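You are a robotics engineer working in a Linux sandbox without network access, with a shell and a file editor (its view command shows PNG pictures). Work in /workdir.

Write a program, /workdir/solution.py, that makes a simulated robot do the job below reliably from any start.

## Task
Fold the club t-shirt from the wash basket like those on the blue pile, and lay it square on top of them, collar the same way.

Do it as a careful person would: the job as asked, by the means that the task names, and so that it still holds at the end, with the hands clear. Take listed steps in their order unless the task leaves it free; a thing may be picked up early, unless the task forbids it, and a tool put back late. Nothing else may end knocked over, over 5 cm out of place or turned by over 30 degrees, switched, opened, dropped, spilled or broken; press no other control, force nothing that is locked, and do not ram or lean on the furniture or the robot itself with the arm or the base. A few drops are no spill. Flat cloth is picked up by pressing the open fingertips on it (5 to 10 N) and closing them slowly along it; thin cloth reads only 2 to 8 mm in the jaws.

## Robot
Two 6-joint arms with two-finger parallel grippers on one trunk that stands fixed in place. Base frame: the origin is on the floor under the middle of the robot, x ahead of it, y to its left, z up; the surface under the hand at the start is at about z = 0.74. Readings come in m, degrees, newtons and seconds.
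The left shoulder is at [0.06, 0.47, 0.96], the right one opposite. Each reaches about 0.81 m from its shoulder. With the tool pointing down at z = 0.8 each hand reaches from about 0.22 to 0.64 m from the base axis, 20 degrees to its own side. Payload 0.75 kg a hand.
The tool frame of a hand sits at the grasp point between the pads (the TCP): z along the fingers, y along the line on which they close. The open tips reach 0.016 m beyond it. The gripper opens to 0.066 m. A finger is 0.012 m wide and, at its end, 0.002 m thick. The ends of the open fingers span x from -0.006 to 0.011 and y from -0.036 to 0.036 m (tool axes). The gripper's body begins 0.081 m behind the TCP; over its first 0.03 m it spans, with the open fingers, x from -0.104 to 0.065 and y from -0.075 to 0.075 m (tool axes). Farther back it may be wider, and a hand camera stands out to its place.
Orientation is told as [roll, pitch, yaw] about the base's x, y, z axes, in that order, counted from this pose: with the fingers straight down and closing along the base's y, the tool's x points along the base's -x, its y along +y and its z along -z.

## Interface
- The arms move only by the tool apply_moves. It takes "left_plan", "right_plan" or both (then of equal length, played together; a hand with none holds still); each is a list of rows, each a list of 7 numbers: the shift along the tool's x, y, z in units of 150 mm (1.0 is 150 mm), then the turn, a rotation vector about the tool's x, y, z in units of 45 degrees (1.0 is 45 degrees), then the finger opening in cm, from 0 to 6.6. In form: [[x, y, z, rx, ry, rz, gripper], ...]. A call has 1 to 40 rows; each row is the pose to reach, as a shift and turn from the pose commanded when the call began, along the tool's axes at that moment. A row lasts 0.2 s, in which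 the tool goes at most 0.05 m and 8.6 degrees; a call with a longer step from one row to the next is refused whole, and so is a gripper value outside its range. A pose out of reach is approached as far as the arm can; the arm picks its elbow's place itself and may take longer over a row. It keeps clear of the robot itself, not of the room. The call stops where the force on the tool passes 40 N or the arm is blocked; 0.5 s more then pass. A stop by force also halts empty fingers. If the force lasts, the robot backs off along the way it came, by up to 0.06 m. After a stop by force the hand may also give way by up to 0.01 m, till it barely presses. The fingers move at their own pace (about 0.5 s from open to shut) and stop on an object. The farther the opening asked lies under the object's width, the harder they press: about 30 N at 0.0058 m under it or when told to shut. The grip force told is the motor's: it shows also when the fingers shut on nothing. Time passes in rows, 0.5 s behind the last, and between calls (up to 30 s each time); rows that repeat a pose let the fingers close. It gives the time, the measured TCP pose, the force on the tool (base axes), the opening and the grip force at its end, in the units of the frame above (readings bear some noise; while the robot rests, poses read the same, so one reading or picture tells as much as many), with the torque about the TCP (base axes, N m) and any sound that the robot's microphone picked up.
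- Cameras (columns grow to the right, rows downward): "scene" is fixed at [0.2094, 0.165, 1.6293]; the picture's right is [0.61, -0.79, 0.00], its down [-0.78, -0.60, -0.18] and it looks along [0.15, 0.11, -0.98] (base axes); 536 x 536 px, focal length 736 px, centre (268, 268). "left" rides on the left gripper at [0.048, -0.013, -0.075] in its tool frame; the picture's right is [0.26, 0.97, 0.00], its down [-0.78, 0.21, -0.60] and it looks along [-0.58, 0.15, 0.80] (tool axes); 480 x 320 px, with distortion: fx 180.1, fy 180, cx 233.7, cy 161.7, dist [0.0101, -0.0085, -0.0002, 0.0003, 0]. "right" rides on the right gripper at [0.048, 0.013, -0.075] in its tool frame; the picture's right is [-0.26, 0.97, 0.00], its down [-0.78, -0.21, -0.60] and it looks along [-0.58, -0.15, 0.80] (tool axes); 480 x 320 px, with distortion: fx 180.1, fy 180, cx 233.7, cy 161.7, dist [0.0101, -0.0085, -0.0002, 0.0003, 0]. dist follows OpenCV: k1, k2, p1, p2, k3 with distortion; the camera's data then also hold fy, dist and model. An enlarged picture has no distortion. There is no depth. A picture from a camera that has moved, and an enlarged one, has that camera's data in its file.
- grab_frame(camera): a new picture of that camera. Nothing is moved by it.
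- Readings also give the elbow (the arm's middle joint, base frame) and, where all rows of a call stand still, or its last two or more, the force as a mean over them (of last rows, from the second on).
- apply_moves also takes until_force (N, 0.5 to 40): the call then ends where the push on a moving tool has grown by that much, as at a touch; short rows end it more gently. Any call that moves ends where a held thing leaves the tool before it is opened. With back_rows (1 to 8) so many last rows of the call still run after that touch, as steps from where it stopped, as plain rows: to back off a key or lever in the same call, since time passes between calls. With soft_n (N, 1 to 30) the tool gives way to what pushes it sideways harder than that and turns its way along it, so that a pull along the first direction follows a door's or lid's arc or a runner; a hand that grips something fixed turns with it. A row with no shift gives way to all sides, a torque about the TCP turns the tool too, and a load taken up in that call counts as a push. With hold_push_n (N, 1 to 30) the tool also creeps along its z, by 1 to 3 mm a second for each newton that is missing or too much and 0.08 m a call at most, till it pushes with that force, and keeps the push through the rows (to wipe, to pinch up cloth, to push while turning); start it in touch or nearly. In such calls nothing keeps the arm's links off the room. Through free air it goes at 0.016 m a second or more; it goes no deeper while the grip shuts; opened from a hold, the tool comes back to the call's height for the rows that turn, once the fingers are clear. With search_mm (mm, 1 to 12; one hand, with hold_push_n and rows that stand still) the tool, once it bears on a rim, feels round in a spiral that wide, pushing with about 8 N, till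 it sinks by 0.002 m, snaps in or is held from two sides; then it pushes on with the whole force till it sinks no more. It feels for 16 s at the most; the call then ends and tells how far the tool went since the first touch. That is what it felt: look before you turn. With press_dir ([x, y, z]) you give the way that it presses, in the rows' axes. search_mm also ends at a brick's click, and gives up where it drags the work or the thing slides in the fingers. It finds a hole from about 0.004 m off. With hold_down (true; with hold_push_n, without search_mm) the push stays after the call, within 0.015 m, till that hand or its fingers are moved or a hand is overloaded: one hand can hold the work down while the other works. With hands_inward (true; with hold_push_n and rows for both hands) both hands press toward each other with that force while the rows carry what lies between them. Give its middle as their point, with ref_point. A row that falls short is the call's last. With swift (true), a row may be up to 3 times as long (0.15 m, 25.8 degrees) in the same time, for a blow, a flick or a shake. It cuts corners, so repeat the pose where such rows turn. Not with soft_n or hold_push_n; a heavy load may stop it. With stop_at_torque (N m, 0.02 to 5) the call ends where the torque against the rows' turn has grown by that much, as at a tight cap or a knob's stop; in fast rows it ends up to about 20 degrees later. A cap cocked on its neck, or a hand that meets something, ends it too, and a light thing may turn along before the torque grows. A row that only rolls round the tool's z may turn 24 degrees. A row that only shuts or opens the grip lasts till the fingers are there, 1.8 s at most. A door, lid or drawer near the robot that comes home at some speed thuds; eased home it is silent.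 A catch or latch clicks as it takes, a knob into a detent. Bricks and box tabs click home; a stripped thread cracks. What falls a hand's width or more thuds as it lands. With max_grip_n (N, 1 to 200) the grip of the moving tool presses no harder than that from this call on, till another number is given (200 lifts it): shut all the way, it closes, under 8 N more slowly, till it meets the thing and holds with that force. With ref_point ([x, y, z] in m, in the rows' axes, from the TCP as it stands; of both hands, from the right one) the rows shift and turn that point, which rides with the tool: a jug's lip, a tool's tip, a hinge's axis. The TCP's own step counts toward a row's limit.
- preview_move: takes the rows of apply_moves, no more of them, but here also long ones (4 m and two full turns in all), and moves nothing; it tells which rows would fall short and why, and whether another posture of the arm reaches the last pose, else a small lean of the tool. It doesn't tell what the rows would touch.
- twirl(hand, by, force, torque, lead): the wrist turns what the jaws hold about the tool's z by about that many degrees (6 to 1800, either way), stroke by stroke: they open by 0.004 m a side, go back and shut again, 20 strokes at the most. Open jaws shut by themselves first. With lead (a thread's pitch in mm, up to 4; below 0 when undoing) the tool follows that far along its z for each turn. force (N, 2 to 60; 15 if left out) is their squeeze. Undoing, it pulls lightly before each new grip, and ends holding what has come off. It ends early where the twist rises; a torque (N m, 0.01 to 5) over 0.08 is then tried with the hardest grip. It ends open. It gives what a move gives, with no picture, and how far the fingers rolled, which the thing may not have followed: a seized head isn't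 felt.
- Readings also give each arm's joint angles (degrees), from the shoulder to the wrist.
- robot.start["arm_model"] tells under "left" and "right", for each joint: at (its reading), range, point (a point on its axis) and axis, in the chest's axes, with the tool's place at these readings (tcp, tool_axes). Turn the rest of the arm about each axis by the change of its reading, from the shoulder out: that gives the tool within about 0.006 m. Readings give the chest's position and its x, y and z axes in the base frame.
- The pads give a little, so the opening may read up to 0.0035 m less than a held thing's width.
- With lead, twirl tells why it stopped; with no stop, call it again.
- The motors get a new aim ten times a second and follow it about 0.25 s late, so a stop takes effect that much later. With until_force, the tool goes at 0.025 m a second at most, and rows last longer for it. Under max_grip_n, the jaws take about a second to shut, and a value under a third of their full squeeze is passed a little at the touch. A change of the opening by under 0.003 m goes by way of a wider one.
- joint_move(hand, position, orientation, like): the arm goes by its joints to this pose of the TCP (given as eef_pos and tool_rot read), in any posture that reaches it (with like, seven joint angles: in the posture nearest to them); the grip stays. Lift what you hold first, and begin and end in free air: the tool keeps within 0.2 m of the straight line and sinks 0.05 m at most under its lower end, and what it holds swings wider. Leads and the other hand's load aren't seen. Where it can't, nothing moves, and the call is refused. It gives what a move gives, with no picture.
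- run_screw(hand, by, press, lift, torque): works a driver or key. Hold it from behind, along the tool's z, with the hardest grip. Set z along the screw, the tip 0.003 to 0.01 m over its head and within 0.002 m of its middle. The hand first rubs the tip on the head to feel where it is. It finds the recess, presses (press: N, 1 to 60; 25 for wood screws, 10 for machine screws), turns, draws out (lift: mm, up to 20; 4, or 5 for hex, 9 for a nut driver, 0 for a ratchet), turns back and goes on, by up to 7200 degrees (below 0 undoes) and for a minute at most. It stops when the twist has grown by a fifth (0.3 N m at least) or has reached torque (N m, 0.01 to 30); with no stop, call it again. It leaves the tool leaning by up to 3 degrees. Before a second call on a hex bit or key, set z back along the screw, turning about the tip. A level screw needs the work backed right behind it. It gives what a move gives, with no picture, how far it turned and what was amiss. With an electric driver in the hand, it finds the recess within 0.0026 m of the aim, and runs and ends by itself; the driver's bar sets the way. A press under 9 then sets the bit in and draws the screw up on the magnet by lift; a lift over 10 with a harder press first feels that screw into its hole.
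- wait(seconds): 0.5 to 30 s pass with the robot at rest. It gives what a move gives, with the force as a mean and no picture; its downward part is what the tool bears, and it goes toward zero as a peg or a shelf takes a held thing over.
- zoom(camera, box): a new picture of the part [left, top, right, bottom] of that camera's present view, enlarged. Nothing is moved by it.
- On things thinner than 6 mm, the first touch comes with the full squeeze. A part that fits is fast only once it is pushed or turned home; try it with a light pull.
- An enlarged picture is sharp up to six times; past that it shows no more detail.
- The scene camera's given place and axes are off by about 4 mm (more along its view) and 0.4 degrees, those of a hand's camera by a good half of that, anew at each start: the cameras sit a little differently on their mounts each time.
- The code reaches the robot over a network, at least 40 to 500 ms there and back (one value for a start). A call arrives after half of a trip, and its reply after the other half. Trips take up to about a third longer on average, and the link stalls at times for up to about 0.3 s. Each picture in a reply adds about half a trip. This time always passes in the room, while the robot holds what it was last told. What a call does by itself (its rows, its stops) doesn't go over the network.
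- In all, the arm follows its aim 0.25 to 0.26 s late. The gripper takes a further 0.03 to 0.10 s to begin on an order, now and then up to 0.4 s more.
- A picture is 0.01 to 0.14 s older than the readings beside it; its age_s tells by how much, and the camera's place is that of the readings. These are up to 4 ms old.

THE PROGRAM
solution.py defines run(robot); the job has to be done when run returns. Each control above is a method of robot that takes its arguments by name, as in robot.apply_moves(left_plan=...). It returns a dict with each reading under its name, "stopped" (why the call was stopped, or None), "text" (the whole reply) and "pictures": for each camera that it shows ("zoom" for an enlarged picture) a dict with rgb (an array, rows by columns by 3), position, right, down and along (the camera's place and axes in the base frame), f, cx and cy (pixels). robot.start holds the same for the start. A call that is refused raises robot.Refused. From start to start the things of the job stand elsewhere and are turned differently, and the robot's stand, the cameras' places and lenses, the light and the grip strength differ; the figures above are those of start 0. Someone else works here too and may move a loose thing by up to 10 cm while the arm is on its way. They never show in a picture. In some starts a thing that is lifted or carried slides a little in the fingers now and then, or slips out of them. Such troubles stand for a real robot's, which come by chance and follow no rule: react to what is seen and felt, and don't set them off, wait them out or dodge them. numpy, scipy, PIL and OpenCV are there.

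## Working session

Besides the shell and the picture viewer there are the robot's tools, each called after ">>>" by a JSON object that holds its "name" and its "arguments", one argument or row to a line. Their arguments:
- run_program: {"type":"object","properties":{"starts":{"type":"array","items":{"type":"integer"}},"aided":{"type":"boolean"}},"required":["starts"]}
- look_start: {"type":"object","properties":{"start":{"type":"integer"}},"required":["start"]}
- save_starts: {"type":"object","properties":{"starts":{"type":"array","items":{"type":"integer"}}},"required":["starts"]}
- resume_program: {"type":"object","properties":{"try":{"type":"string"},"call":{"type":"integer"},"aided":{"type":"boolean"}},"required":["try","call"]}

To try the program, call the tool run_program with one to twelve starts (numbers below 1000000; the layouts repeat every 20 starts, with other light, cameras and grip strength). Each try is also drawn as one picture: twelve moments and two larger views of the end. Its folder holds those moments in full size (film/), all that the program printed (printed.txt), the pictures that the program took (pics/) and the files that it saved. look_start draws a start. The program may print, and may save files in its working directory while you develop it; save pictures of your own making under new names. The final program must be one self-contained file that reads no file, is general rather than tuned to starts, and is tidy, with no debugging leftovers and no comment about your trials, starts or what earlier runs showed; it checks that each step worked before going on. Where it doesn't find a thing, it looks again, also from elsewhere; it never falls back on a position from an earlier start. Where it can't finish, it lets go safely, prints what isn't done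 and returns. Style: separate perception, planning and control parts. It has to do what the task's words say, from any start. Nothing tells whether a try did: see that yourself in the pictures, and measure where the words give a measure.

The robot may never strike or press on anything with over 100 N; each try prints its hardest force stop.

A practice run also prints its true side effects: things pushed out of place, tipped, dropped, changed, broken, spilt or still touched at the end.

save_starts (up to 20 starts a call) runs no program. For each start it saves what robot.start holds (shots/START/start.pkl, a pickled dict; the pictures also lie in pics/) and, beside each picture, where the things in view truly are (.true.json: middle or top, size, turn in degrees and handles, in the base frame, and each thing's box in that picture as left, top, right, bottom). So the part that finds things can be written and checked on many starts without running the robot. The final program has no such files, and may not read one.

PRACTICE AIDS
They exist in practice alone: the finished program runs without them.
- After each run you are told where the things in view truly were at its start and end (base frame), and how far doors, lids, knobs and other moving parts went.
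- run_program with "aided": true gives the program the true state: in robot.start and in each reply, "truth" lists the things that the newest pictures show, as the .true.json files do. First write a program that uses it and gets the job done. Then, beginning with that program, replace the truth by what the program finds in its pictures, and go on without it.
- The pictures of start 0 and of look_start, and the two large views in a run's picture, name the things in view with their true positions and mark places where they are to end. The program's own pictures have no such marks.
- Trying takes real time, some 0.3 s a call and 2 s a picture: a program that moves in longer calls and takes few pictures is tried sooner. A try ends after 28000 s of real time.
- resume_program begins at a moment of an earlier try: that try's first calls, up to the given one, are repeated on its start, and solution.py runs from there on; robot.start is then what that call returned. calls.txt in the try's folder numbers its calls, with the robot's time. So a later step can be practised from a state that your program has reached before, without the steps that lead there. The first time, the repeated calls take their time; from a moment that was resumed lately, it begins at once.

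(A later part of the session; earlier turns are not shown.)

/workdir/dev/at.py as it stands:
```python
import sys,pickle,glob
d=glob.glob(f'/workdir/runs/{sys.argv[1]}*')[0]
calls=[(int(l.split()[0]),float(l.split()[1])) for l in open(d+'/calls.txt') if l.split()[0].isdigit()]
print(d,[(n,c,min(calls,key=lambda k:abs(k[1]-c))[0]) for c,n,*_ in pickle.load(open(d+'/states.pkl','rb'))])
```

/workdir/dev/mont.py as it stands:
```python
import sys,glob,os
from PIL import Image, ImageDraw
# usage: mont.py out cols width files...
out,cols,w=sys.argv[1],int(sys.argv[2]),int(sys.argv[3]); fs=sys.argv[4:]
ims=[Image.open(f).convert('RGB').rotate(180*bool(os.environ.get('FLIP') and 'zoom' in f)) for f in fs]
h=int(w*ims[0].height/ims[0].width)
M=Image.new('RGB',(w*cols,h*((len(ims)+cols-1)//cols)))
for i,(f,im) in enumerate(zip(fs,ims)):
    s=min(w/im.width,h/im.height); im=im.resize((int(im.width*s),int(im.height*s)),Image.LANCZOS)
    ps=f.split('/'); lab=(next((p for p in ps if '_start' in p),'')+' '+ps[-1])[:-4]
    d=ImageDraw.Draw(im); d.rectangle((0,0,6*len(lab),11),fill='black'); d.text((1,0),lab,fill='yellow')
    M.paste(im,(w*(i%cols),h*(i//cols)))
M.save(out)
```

```bash
cd /workdir && ls runs/070_start416/pics | grep png | tr '\n' ' '; python3 dev/at.py 070_start416
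```

```text
000_left.png 000_right.png 000_scene.png 005_scene.png 008_right.png 009_zoom.png 013_scene.png 021_right.png 032_right.png 034_right.png 035_zoom.png 049_right.png 050_zoom.png 054_right.png 069_right.png 070_zoom.png 074_right.png 075_left.png 088_right.png 089_zoom.png 093_right.png 094_left.png 107_right.png 108_zoom.png 112_right.png 113_left.png 125_right.png 126_zoom.png 130_right.png 131_left.png 144_right.png 145_zoom.png 148_right.png 149_left.png 161_right.png 162_zoom.png 165_left.png 166_right.png 181_right.png 182_zoom.png 201_right.png 202_zoom.png 205_right.png 206_zoom.png 208_right.png 209_zoom.png 231_right.png 232_zoom.png 252_right.png 253_zoom.png 274_right.png 275_zoom.png 278_right.png 279_zoom.png 280_zoom.png 283_left.png 284_right.png 295_right.png 298_right.png 301_right.png 305_right.png 308_right.png 311_right.png 312_left.png 313_right.png 330_right.png 333_right.png 336_right.png 340_right.png 343_right.png 346_right.png 347_left.png 348_right.png 367_right.png 370_right.png 373_right.png 377_right.png 380_right.png 383_right.png 384_left.png 385_right.png 402_right.png 405_right.png 408_right.png 411_right.png 414_right.png 417_right.png 418_left.png 419_right.png 437_right.png 441_right.png 444_right.png 447_right.png 450_right.png 453_right.png 454_left.png 455_right.png 472_right.png 475_right.png 478_right.png 481_right.png 484_right.png 487_right.png 488_left.png 489_right.png 508_right.png 511_right.png 514_right.png 517_right.png 520_right.png 524_right.png 525_left.png 526_right.png 542_right.png 546_right.png 549_right.png 552_right.png 555_right.png 558_right.png 559_left.png 560_right.png 578_right.png 581_right.png 584_right.png 587_right.png 590_right.png 593_right.png 594_left.png 595_right.png 612_right.png 613_zoom.png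 631_right.png 632_zoom.png 652_right.png 653_zoom.png 656_right.png 657_zoom.png 660_right.png 661_zoom.png 664_right.png 665_zoom.png 685_right.png 686_zoom.png /workdir/runs/070_start416 [('survey', 0, 1), ('park_basket', 7.3, 5), ('park_basket', 22.6, 14), ('park_basket', 42.4, 22), ('spread', 46.9, 23), ('spread', 74.3, 35), ('spread', 104.4, 51), ('spread', 135.4, 65), ('spread', 167.4, 81), ('spread', 200.8, 96), ('spread', 235.0, 112), ('halve', 270.8, 127), ('stage', 302.8, 145), ('stage', 333.1, 163), ('fetch_pile', 341.2, 168), ('stack', 434.0, 232), ('inspect', 470.1, 251), ('inspect', 523.8, 284), ('inspect', 578.9, 319), ('inspect', 633.0, 352), ('inspect', 688.1, 386), ('inspect', 742.5, 419), ('inspect', 793.3, 452), ('inspect', 853.0, 487), ('inspect', 911.5, 521), ('tidy_up', 968.9, 554)]
```

```bash
cd /workdir && R=runs/070_start416/pics && python3 dev/mont.py /tmp/m.png 3 480 $R/284_right.png $R/295_right.png $R/313_right.png $R/330_right.png $R/402_right.png $R/472_right.png $R/542_right.png $R/595_right.png $R/685_right.png; awk '/STEP inspect at 633/{f=1} f' runs/070_start416/log.txt | grep -v "register\|1\.4[56]" | head -130 | cut -c1-140
```

```text
STEP inspect at 633.0
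  636.5 l [0.25 0.6  1.07] e[6 0 0] F[1 1 1] tilt 0 gap 36.4 q[-34 -23 111   0  93  -4] t11
  661.2 r [ 0.36 -0.23  1.19] e[ 2 -4 -3] F[0 0 1] tilt 25 gap 65.7 q[ 30  -5  74  15  91 -36] t14
  665.4 r [ 0.36 -0.17  0.77] e[-1  4  0] F[1 1 2] tilt 25 gap 65.5 q[ 40  27 120  47  17 -74] t22
  668.3 l [ 0.36 -0.06  0.88] e[  1   9 -14] F[-1  2  0] tilt 25 gap 65.9 q[ 58  41  68   6  49 -15] t21
  669.6 l [ 0.36 -0.06  0.81] e[ 3  3 -3] F[-1  1  3] tilt 25 gap 65.9 q[ 59  46  70   7  40 -16] t9
  670.9 l [ 0.357 -0.063  0.785] e[10 -1 16] F[-3  9 18] tilt 25 gap 65.9 q[ 59  47  70   8  36 -16] t10
  672.3 l [ 0.35  -0.059  0.775] e[17 -5 26] F[ 2  3 21] tilt 25 gap 65.4 q[ 59  47  72   8  34 -16] t9
  673.4 l [ 0.35  -0.059  0.773] e[17 -5 28] F[ 2  4 22] tilt 25 gap 65.4 q[ 59  47  72   8  33 -16] t8
  675.9 l [ 0.35  -0.059  0.773] e[  3 -12  27] F[-2  3 20] tilt 25 gap 3.4 q[ 60  47  72   8  33 -15] t20
  679.6 r [ 0.331 -0.249  0.951] e[ -4  -1 -11] F[ 0  1 -2] tilt 25 gap 65.5 q[ 30  -8 126  22  46 -53] t24
  682.0 l [ 0.35  -0.059  0.893] e[ -1   5 -27] F[ 0  0 -1] tilt 25 gap 50.0 q[ 60  41  68   6  50 -13] t12
SETBACK the shirt clung to a finger 
  683.1 r [ 0.331 -0.249  0.961] e[ -4  -2 -12] F[ 0  1 -2] tilt 25 gap 65.7 q[ 30  -9 125  21  48 -52] t5
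  685.0 r [ 0.331 -0.249  1.081] e[ -1  -1 -13] F[ 0  0 -2] tilt 25 gap 65.7 q[ 30 -14 106  16  71 -43] t8
  686.2 l [ 0.35  -0.059  0.903] e[ -3   6 -28] F[0 1 0] tilt 25 gap 50.0 q[ 60  40  68   6  51 -13] t3
  688.1 l [ 0.35  -0.059  1.022] e[ -1   2 -29] F[ 0  0 -1] tilt 25 gap 50.0 q[ 60  37  50   5  72 -11] t4
STEP inspect at 688.1
  691.5 l [0.25 0.6  1.07] e[4 3 1] F[1 1 1] tilt 0 gap 36.0 q[-34 -23 111   0  93  -5] t12
  716.1 r [ 0.36 -0.23  1.19] e[ 2 -1  0] F[0 0 1] tilt 25 gap 65.7 q[ 30  -4  73  15  92 -36] t16
  720.2 r [ 0.36 -0.17  0.77] e[-1  1  0] F[0 0 3] tilt 25 gap 65.5 q[ 39  26 120  48  17 -76] t23
  723.2 l [ 0.36 -0.06  0.88] e[ 1  7 -9] F[-1  3 -2] tilt 25 gap 65.9 q[ 59  41  67   6  50 -14] t17
  724.5 l [ 0.36 -0.06  0.81] e[ 3  3 -3] F[-1  1  4] tilt 25 gap 65.9 q[ 59  47  70   7  40 -16] t9
  725.8 l [ 0.357 -0.063  0.785] e[ 9 -1 16] F[-3  8 19] tilt 25 gap 65.9 q[ 59  48  70   8  37 -15] t10
  727.2 l [ 0.351 -0.059  0.775] e[15 -5 26] F[-2  7 26] tilt 25 gap 65.9 q[ 59  47  71   8  35 -16] t10
  730.3 l [ 0.351 -0.059  0.775] e[  6 -11  24] F[ 0  1 20] tilt 25 gap 5.0 q[ 60  47  72   8  33 -16] t27
  734.0 r [ 0.331 -0.249  0.951] e[ -7   1 -14] F[ 1  2 -2] tilt 25 gap 65.5 q[ 31  -8 126  22  46 -53] t30
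  736.3 l [ 0.351 -0.059  0.895] e[ -2   8 -29] F[ 0  0 -1] tilt 25 gap 50.4 q[ 60  40  69   6  49 -14] t16
SETBACK the shirt clung to a finger 
  737.5 r [ 0.331 -0.249  0.961] e[ -5  -1 -12] F[ 0  0 -1] tilt 25 gap 65.7 q[ 31  -9 125  21  48 -52] t7
  739.4 r [ 0.331 -0.249  1.081] e[ -1   1 -14] F[ 0  0 -2] tilt 25 gap 65.7 q[ 30 -14 106  16  70 -43] t9
  740.6 l [ 0.351 -0.059  0.905] e[ -2   9 -31] F[ 0  0 -1] tilt 25 gap 50.4 q[ 60  40  68   6  51 -13] t3
  742.5 l [ 0.351 -0.059  1.025] e[  2   2 -15] F[-2  2 -1] tilt 25 gap 50.4 q[ 60  37  47   5  73 -11] t6
STEP inspect at 742.5
  746.0 l [0.25 0.6  1.07] e[0 1 4] F[1 1 2] tilt 0 gap 36.4 q[-35 -24 111   0  94  -5] t14
  770.8 r [ 0.36 -0.23  1.19] e[ 4  0 -2] F[0 0 0] tilt 25 gap 65.7 q[ 31  -4  73  15  92 -35] t15
  774.9 r [ 0.36 -0.17  0.77] e[-1  6  0] F[1 2 4] tilt 25 gap 65.5 q[ 40  27 120  47  17 -74] t24
  777.8 l [ 0.36 -0.06  0.88] e[ -3  11 -12] F[-1  3 -2] tilt 25 gap 65.9 q[ 59  40  69   6  49 -15] t24
  779.1 l [ 0.36 -0.06  0.81] e[ 2  2 -1] F[-2  2 10] tilt 25 gap 65.9 q[ 59  46  70   8  40 -16] t10
  780.5 l [ 0.358 -0.062  0.783] e[ 8 -5 24] F[-3  2 16] tilt 25 gap 65.9 q[ 59  47  70   8  36 -16] t12
  781.8 l [ 0.352 -0.055  0.773] e[ 13 -14  33] F[ 3 -6 21] tilt 25 gap 65.7 q[ 59  46  72   9  32 -16] t11
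  783.2 l [ 0.352 -0.055  0.773] e[ -1 -16  29] F[-1  0  1] tilt 29 gap 11.8 q[ 60  46  73   9  33 -17] t16
TEXT ["left joints allow a turn about the tool's z of: [160.0, -190.0]", 'stops so far: 1, the hardest at 40 N', 'stopped in row 1 (left han
SETBACK stopped in row 1 (left hand): the force on the tool passed its limit at 40 N (the readings are from after the stop); the commanded p
  784.3 r [ 0.36 -0.17  0.78] e[-3  4 -9] F[ 1  0 -3] tilt 25 gap 65.5 q[ 40  26 120  44  18 -71] t9
  786.6 r [ 0.36 -0.17  0.9 ] e[-18 -18 -81] F[ 0  1 -2] tilt 16 gap 65.7 q[ 39  18 118  21  35 -45] t15
TEXT ["right joints allow a turn about the tool's z of: [220.0, -130.0]", 'stops so far: 2, the hardest at 40 N', 'stopped in row 5 (right h
  787.7 r [ 0.342 -0.188  0.829] e[-3 -2 -9] F[ 1  1 -3] tilt 16 gap 65.7 q[ 39  18 118  20  37 -45] t5
  790.1 r [ 0.342 -0.188  0.949] e[-15 -21 -66] F[-1  0 -2] tilt 11 gap 65.7 q[ 38  12 111  13  58 -35] t10
TEXT ["right joints allow a turn about the tool's z of: [210.0, -140.0]", 'stops so far: 3, the hardest at 40 N', 'stopped in row 5 (right h
  791.2 l [ 0.352 -0.071  0.812] e[ 19 -26  79] F[ 2 -2  1] tilt 29 gap 2.7 q[ 60  40  70   9  31 -16] t5
  793.3 l [ 0.352 -0.071  0.932] e[ 7 -4 73] F[ 0  0 -1] tilt 29 gap 39.6 q[ 60  30  66   6  46 -13] t11
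STEP inspect at 793.3
ANCHOR left 794.5 None [ -2.   3. -14.] 1.8375080434750315
ANCHOR right 795.7 None [ -4.  -3. -10.] 1.5720060838770369
  799.2 l [0.25 0.6  1.07] e[ 0  2 -7] F[1 1 0] tilt 0 gap 35.6 q[-35 -24 113   0  92  -5] t16
  824.1 r [ 0.36 -0.23  1.19] e[ 3 -4 -3] F[ 0 -1  0] tilt 25 gap 65.7 q[ 30  -4  74  16  91 -36] t15
  828.2 r [ 0.36 -0.17  0.77] e[-1  1  2] F[0 0 1] tilt 25 gap 65.5 q[ 39  26 120  46  17 -74] t19
  831.1 l [ 0.36 -0.06  0.88] e[ -1   5 -10] F[-2  2  0] tilt 25 gap 65.7 q[ 59  41  66   6  50 -14] t17
  832.5 l [ 0.36 -0.06  0.81] e[ 2 -1 -1] F[-1  2  4] tilt 25 gap 65.5 q[ 59  47  69   7  40 -15] t10
  833.8 l [ 0.358 -0.059  0.783] e[  6 -12  26] F[-1  0 16] tilt 25 gap 65.5 q[ 59  47  69   8  36 -16] t14
  835.1 l [ 0.354 -0.048  0.773] e[  9 -21  32] F[ 4 -8 20] tilt 25 gap 65.4 q[ 59  46  73   9  32 -16] t10
  841.0 l [ 0.354 -0.048  0.773] e[ 22 -12  34] F[ 4 -4 22] tilt 25 gap 7.0 q[ 58  46  74   8  31 -18] t45
  844.8 r [ 0.331 -0.249  0.951] e[-10   4 -16] F[ 1  7 -6] tilt 25 gap 65.4 q[ 31  -7 126  23  46 -54] t27
  846.9 l [ 0.354 -0.048  0.893] e[ -5   8 -31] F[-1  1 -1] tilt 25 gap 50.0 q[ 59  39  73   6  47 -14] t13
SETBACK the shirt clung to a finger 
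  848.0 r [ 0.331 -0.249  0.961] e[ -4  -4 -13] F[ 0  2 -3] tilt 25 gap 65.7 q[ 30  -9 125  21  48 -52] t5
  849.9 r [ 0.331 -0.249  1.081] e[ -2  -2 -14] F[ 0  0 -1] tilt 25 gap 65.7 q[ 30 -14 107  17  70 -43] t7
  851.0 l [ 0.354 -0.048  0.903] e[ -6   7 -30] F[ 0 -1 -2] tilt 25 gap 50.0 q[ 59  38  72   6  49 -14] t3
  853.0 l [ 0.354 -0.048  1.023] e[ -2  -1 -29] F[ 0  1 -1] tilt 25 gap 50.0 q[ 59  35  53   5  70 -12] t5
STEP inspect at 853.0
  856.3 l [0.25 0.6  1.07] e[-3 -2 -7] F[-1  0  1] tilt 0 gap 36.0 q[-34 -24 114   0  92  -5] t11
  880.9 r [ 0.36 -0.23  1.19] e[ 4 -2 -2] F[-1  0  0] tilt 25 gap 65.7 q[ 30  -4  73  15  92 -36] t15
  885.0 r [ 0.36 -0.17  0.77] e[-1  1  1] F[1 1 1] tilt 25 gap 65.5 q[ 39  26 121  47  17 -75] t19
  888.2 l [ 0.36 -0.06  0.88] e[ -3   8 -12] F[-2  3  0] tilt 25 gap 65.9 q[ 59  41  68   6  49 -14] t15
  889.5 l [ 0.36 -0.06  0.81] e[ 1  2 -3] F[-1  2  3] tilt 25 gap 65.9 q[ 59  46  70   7  40 -15] t7
  890.9 l [ 0.359 -0.062  0.785] e[ 5 -3 16] F[-3  9 19] tilt 25 gap 65.9 q[ 59  47  70   8  36 -16] t9
  892.2 l [ 0.355 -0.057  0.775] e[10 -9 26] F[ 1  3 21] tilt 25 gap 65.7 q[ 59  47  72   8  34 -16] t7
  893.4 l [ 0.355 -0.057  0.772] e[10 -9 29] F[-1  5 23] tilt 25 gap 65.7 q[ 59  47  72   8  34 -16] t6
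  899.3 l [ 0.355 -0.057  0.772] e[  1 -14  27] F[-3  1 21] tilt 25 gap 3.1 q[ 60  47  72   8  33 -16] t45
  903.0 r [ 0.331 -0.249  0.951] e[ -8   0 -13] F[ 1  2 -4] tilt 25 gap 65.5 q[ 31  -8 127  22  46 -53] t24
  905.4 l [ 0.355 -0.057  0.892] e[ -4  10 -28] F[ 0  0 -1] tilt 25 gap 49.7 q[ 59  40  70   6  49 -14] t13
SETBACK the shirt clung to a finger 
  906.5 r [ 0.331 -0.249  0.961] e[ -5  -2 -13] F[-1  1 -2] tilt 25 gap 65.7 q[ 30  -9 125  21  48 -52] t5
  908.5 r [ 0.331 -0.249  1.081] e[ -2   0 -11] F[ 0  1 -1] tilt 25 gap 65.7 q[ 30 -14 106  16  71 -43] t8
  909.6 l [ 0.355 -0.057  0.902] e[ -4   9 -30] F[ 0  0 -2] tilt 25 gap 49.7 q[ 59  40  69   6  50 -14] t3
  911.5 l [ 0.355 -0.057  1.022] e[  0   3 -26] F[-1  0 -1] tilt 25 gap 49.7 q[ 59  37  50   5  71 -11] t5
STEP inspect at 911.5
  915.0 l [0.25 0.6  1.07] e[-1  6  0] F[0 2 0] tilt 0 gap 35.7 q[-36 -23 111   0  93  -6] t13
  939.7 r [ 0.36 -0.23  1.19] e[ 3 -2 -2] F[1 0 0] tilt 25 gap 65.7 q[ 30  -4  73  15  92 -36] t16
  943.9 r [ 0.36 -0.17  0.77] e[-2  3  0] F[0 1 2] tilt 25 gap 65.5 q[ 40  26 120  47  17 -75] t20
  946.8 l [ 0.36 -0.06  0.88] e[ -4  11 -14] F[-2  3  0] tilt 25 gap 65.7 q[ 59  40  69   6  49 -15] t19
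  948.1 l [ 0.36 -0.06  0.81] e[ 1  4 -4] F[0 1 4] tilt 25 gap 65.7 q[ 59  46  71   7  39 -16] t8
  949.4 l [ 0.359 -0.064  0.786] e[ 6 -1 15] F[-4 10 18] tilt 25 gap 65.7 q[ 59  48  70   8  37 -16] t10
  950.8 l [ 0.354 -0.059  0.776] e[12 -5 25] F[-1  6 24] tilt 25 gap 65.2 q[ 59  47  71   8  35 -16] t11
  956.7 l [ 0.354 -0.059  0.776] e[  3 -11  23] F[-1  2 21] tilt 25 gap 7.8 q[ 60  47  71   8  34 -16] t43
  960.5 r [ 0.331 -0.249  0.951] e[ -8  -1 -16] F[ 0  2 -2] tilt 25 gap 65.5 q[ 31  -8 127  22  46 -54] t26
  962.8 l [ 0.354 -0.059  0.896] e[ -4   7 -30] F[ 0  0 -1] tilt 25 gap 49.8 q[ 59  41  68   6  50 -14] t13
SETBACK the shirt clung to a finger 
  963.9 r [ 0.331 -0.249  0.961] e[ -6  -2 -14] F[ 0  0 -2] tilt 25 gap 65.7 q[ 30  -9 126  21  48 -52] t5
  965.9 r [ 0.331 -0.249  1.081] e[ -1   0 -13] F[-1  0  0] tilt 25 gap 65.7 q[ 30 -14 106  16  70 -43] t9
  967.0 l [ 0.354 -0.059  0.906] e[ -4   7 -31] F[ 0 -1 -1] tilt 25 gap 49.8 q[ 59  40  67   6  52 -13] t3
  968.9 l [ 0.354 -0.059  1.026] e[ -1   2 -23] F[0 1 0] tilt 25 gap 49.8 q[ 59  38  48   5  73 -11] t4
STEP tidy_up at 968.9
  972.3 l [0.25 0.6  1.07] e[-3  0  1] F[2 2 2] tilt 0 gap 35.8 q[-35 -24 112   0  93  -5] t11
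follow Place(xy=array([0.347, 0.022]), yaw=-6.688416517495369) [ 0.004 -0.005] -1.5 0.88
PILE seen [0.347 0.022] -6.7 
  977.7 l [0.364 0.166 0.9  ] e[-3 -1 -3] F[-2  0 -1] tilt 14 gap 65.9 q[ 40  16 102  14  57 -63] t9
  979.0 l [0.364 0.166 0.83 ] e[ 0 -2 -2] F[0 0 1] tilt 14 gap 65.9 q[ 40  23 106  16  45 -68] t4
  980.4 l [0.364 0.166 0.804] e[-1 -1 -1] F[1 0 1] tilt 14 gap 65.9 q[ 40  26 108  18  41 -70] t3
  981.5 l [0.364 0.166 0.786] e[-2  0 -1] F[0 0 0] tilt 14 gap 65.9 q[ 40  28 108  19  38 -71] t3
  982.7 l [0.364 0.166 0.77 ] e[-2  0 -1] F[ 1 -1  1] tilt 14 gap 65.9 q[ 40  30 108  20  36 -73] t3
  983.8 l [0.364 0.166 0.763] e[-3  0 -1] F[-2  2  7] tilt 14 gap 65.5 q[ 40  32 108  20  35 -73] t3
  984.9 l [0.364 0.166 0.775] e[ -6   3 -12] F[ 1  0 -1] tilt 14 gap 65.9 q[ 40  31 108  20  36 -73] t3
  986.3 l [0.359 0.124 0.775] e[-5  5 -4] F[-1  1  0] tilt 14 gap 65.9 q[ 44  33 103  18  38 -66] t4
  987.8 l [0.346 0.087 0.77 ] e[-2  8 -4] F[-2  2  2] tilt 14 gap 65.8 q[ 49  36  99  15  37 -53] t5
  989.1 l [0.345 0.048 0.77 ] e[-1  9 -5] F[-2  4  4] tilt 14 gap 65.9 q[ 52  40  91  13  41 -48] t4
  990.4 l [0.345 0.01  0.772] e[ 2 12 -7] F[-1  5  4] tilt 14 gap 65.9 q[ 54  44  81  11  45 -44] t4
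  991.7 l [ 0.344 -0.028  0.774] e[-1 12 -9] F[-1  3  0] tilt 14 gap 65.9 q[ 57  50  70  10  50 -39] t4
  993.0 l [ 0.34  -0.067  0.775] e[ 0 11 -9] F[-1  4  2] tilt 14 gap 65.9 q[ 60  56  57   8  56 -33] t6
  994.1 l [ 0.34  -0.042  0.775] e[ -5   0 -11] F[ 2 -6  2] tilt 14 gap 65.7 q[ 59  53  64   9  52 -34] t4
  996.1 l [ 0.34  -0.042  0.915] e[ -5   5 -29] F[0 0 0] tilt 14 gap 65.9 q[ 59  43  57   8  70 -32] t5
  999.2 l [0.25 0.6  1.07] e[ 7  1 -2] F[ 1 -1  1] tilt 0 gap 35.8 q[-34 -23 111   0  92  -4] t8
follow Place(xy=array([ 0.341, -0.151]), yaw=-4.271662034862032) [ 0.002 -0.002] -0.7 0.78
PILE seen [ 0.341 -0.151] -4.3 
NOTE push err [-1 19] -5.2
  1004.6 r [ 0.352 -0.006  0.9  ] e[ -7   3 -11] F[-2 -4  0] tilt 12 gap 65.7 q[ 60  60  26  -5 106 153] t12
  1005.9 r [ 0.352 -0.006  0.83 ] e[-5  4 -4] F[0 1 1] tilt 12 gap 65.7 q[ 60  60  36  -5  94 154] t8
  1007.3 r [ 0.352 -0.006  0.806] e[-3  2 -4] F[-1 -1  2] tilt 12 gap 65.7 q[ 60  61  40  -5  90 154] t10
  1008.4 r [ 0.352 -0.006  0.789] e[-2  1 -4] F[ 0 -1  1] tilt 12 gap 65.7 q[ 60  62  40  -5  88 154] t12
```

View /tmp/m.png

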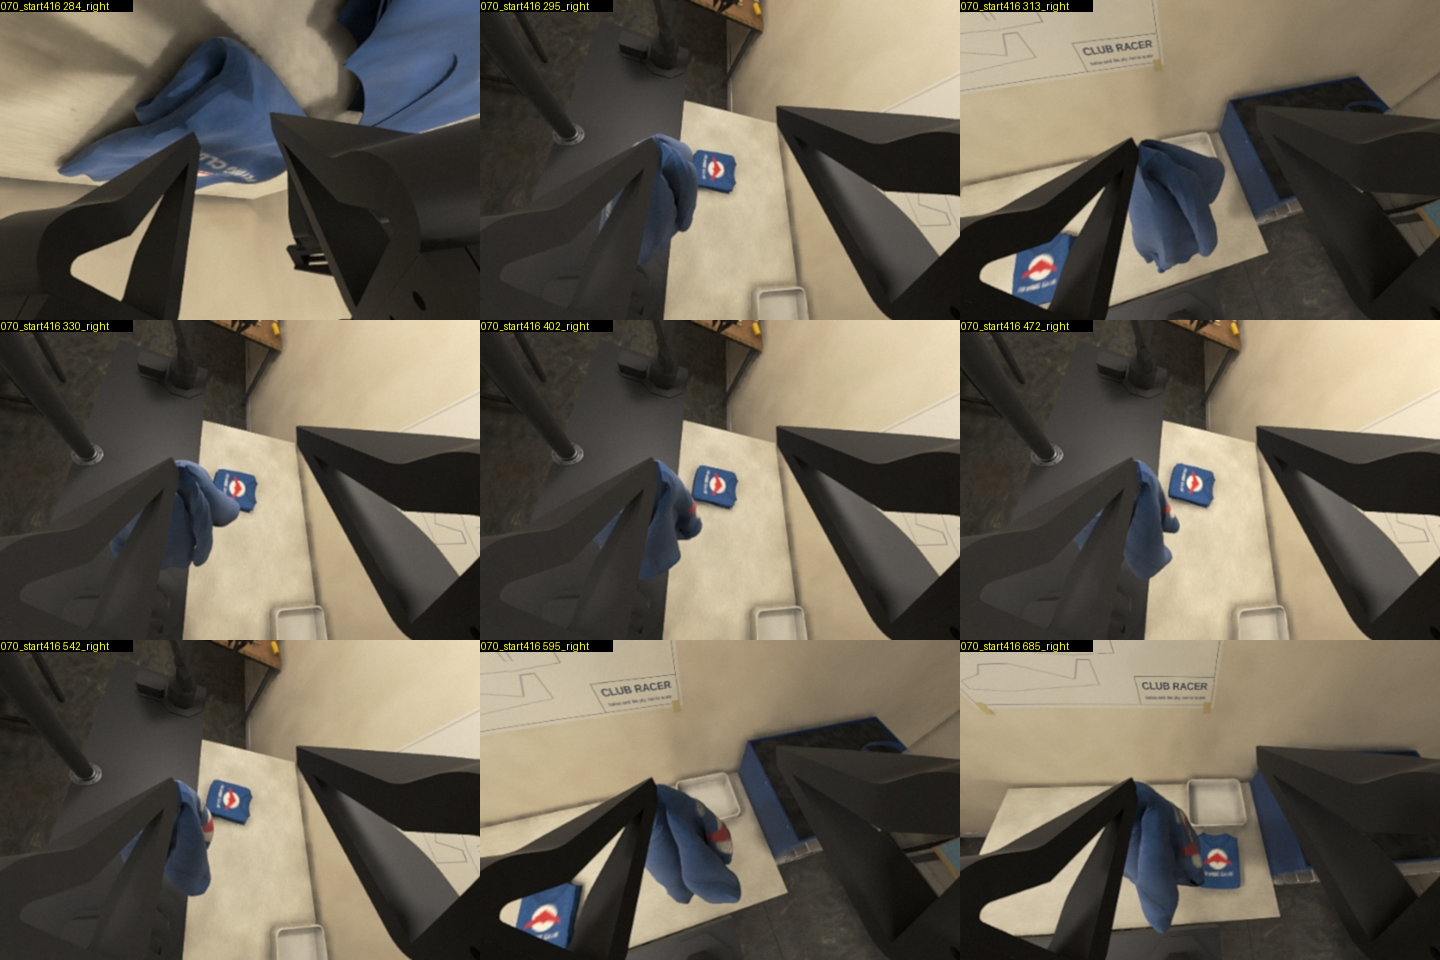

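```bash
cd /workdir && F=""; for s in 412 413 414 415 417 418 419 420 422 426 429; do F="$F $(ls runs/070_start$s/d*_top.png | tail -1)"; done; python3 dev/mont.py /tmp/m.png 4 400 $F; F=""; for s in 412 413 414 415 417 418 419 420 422 426 429; do F="$F $(ls runs/070_start$s/pics/*_zoom.png | tail -1)"; done; python3 dev/mont.py /tmp/m2.png 4 440 $F
```

```text
(no output)
```

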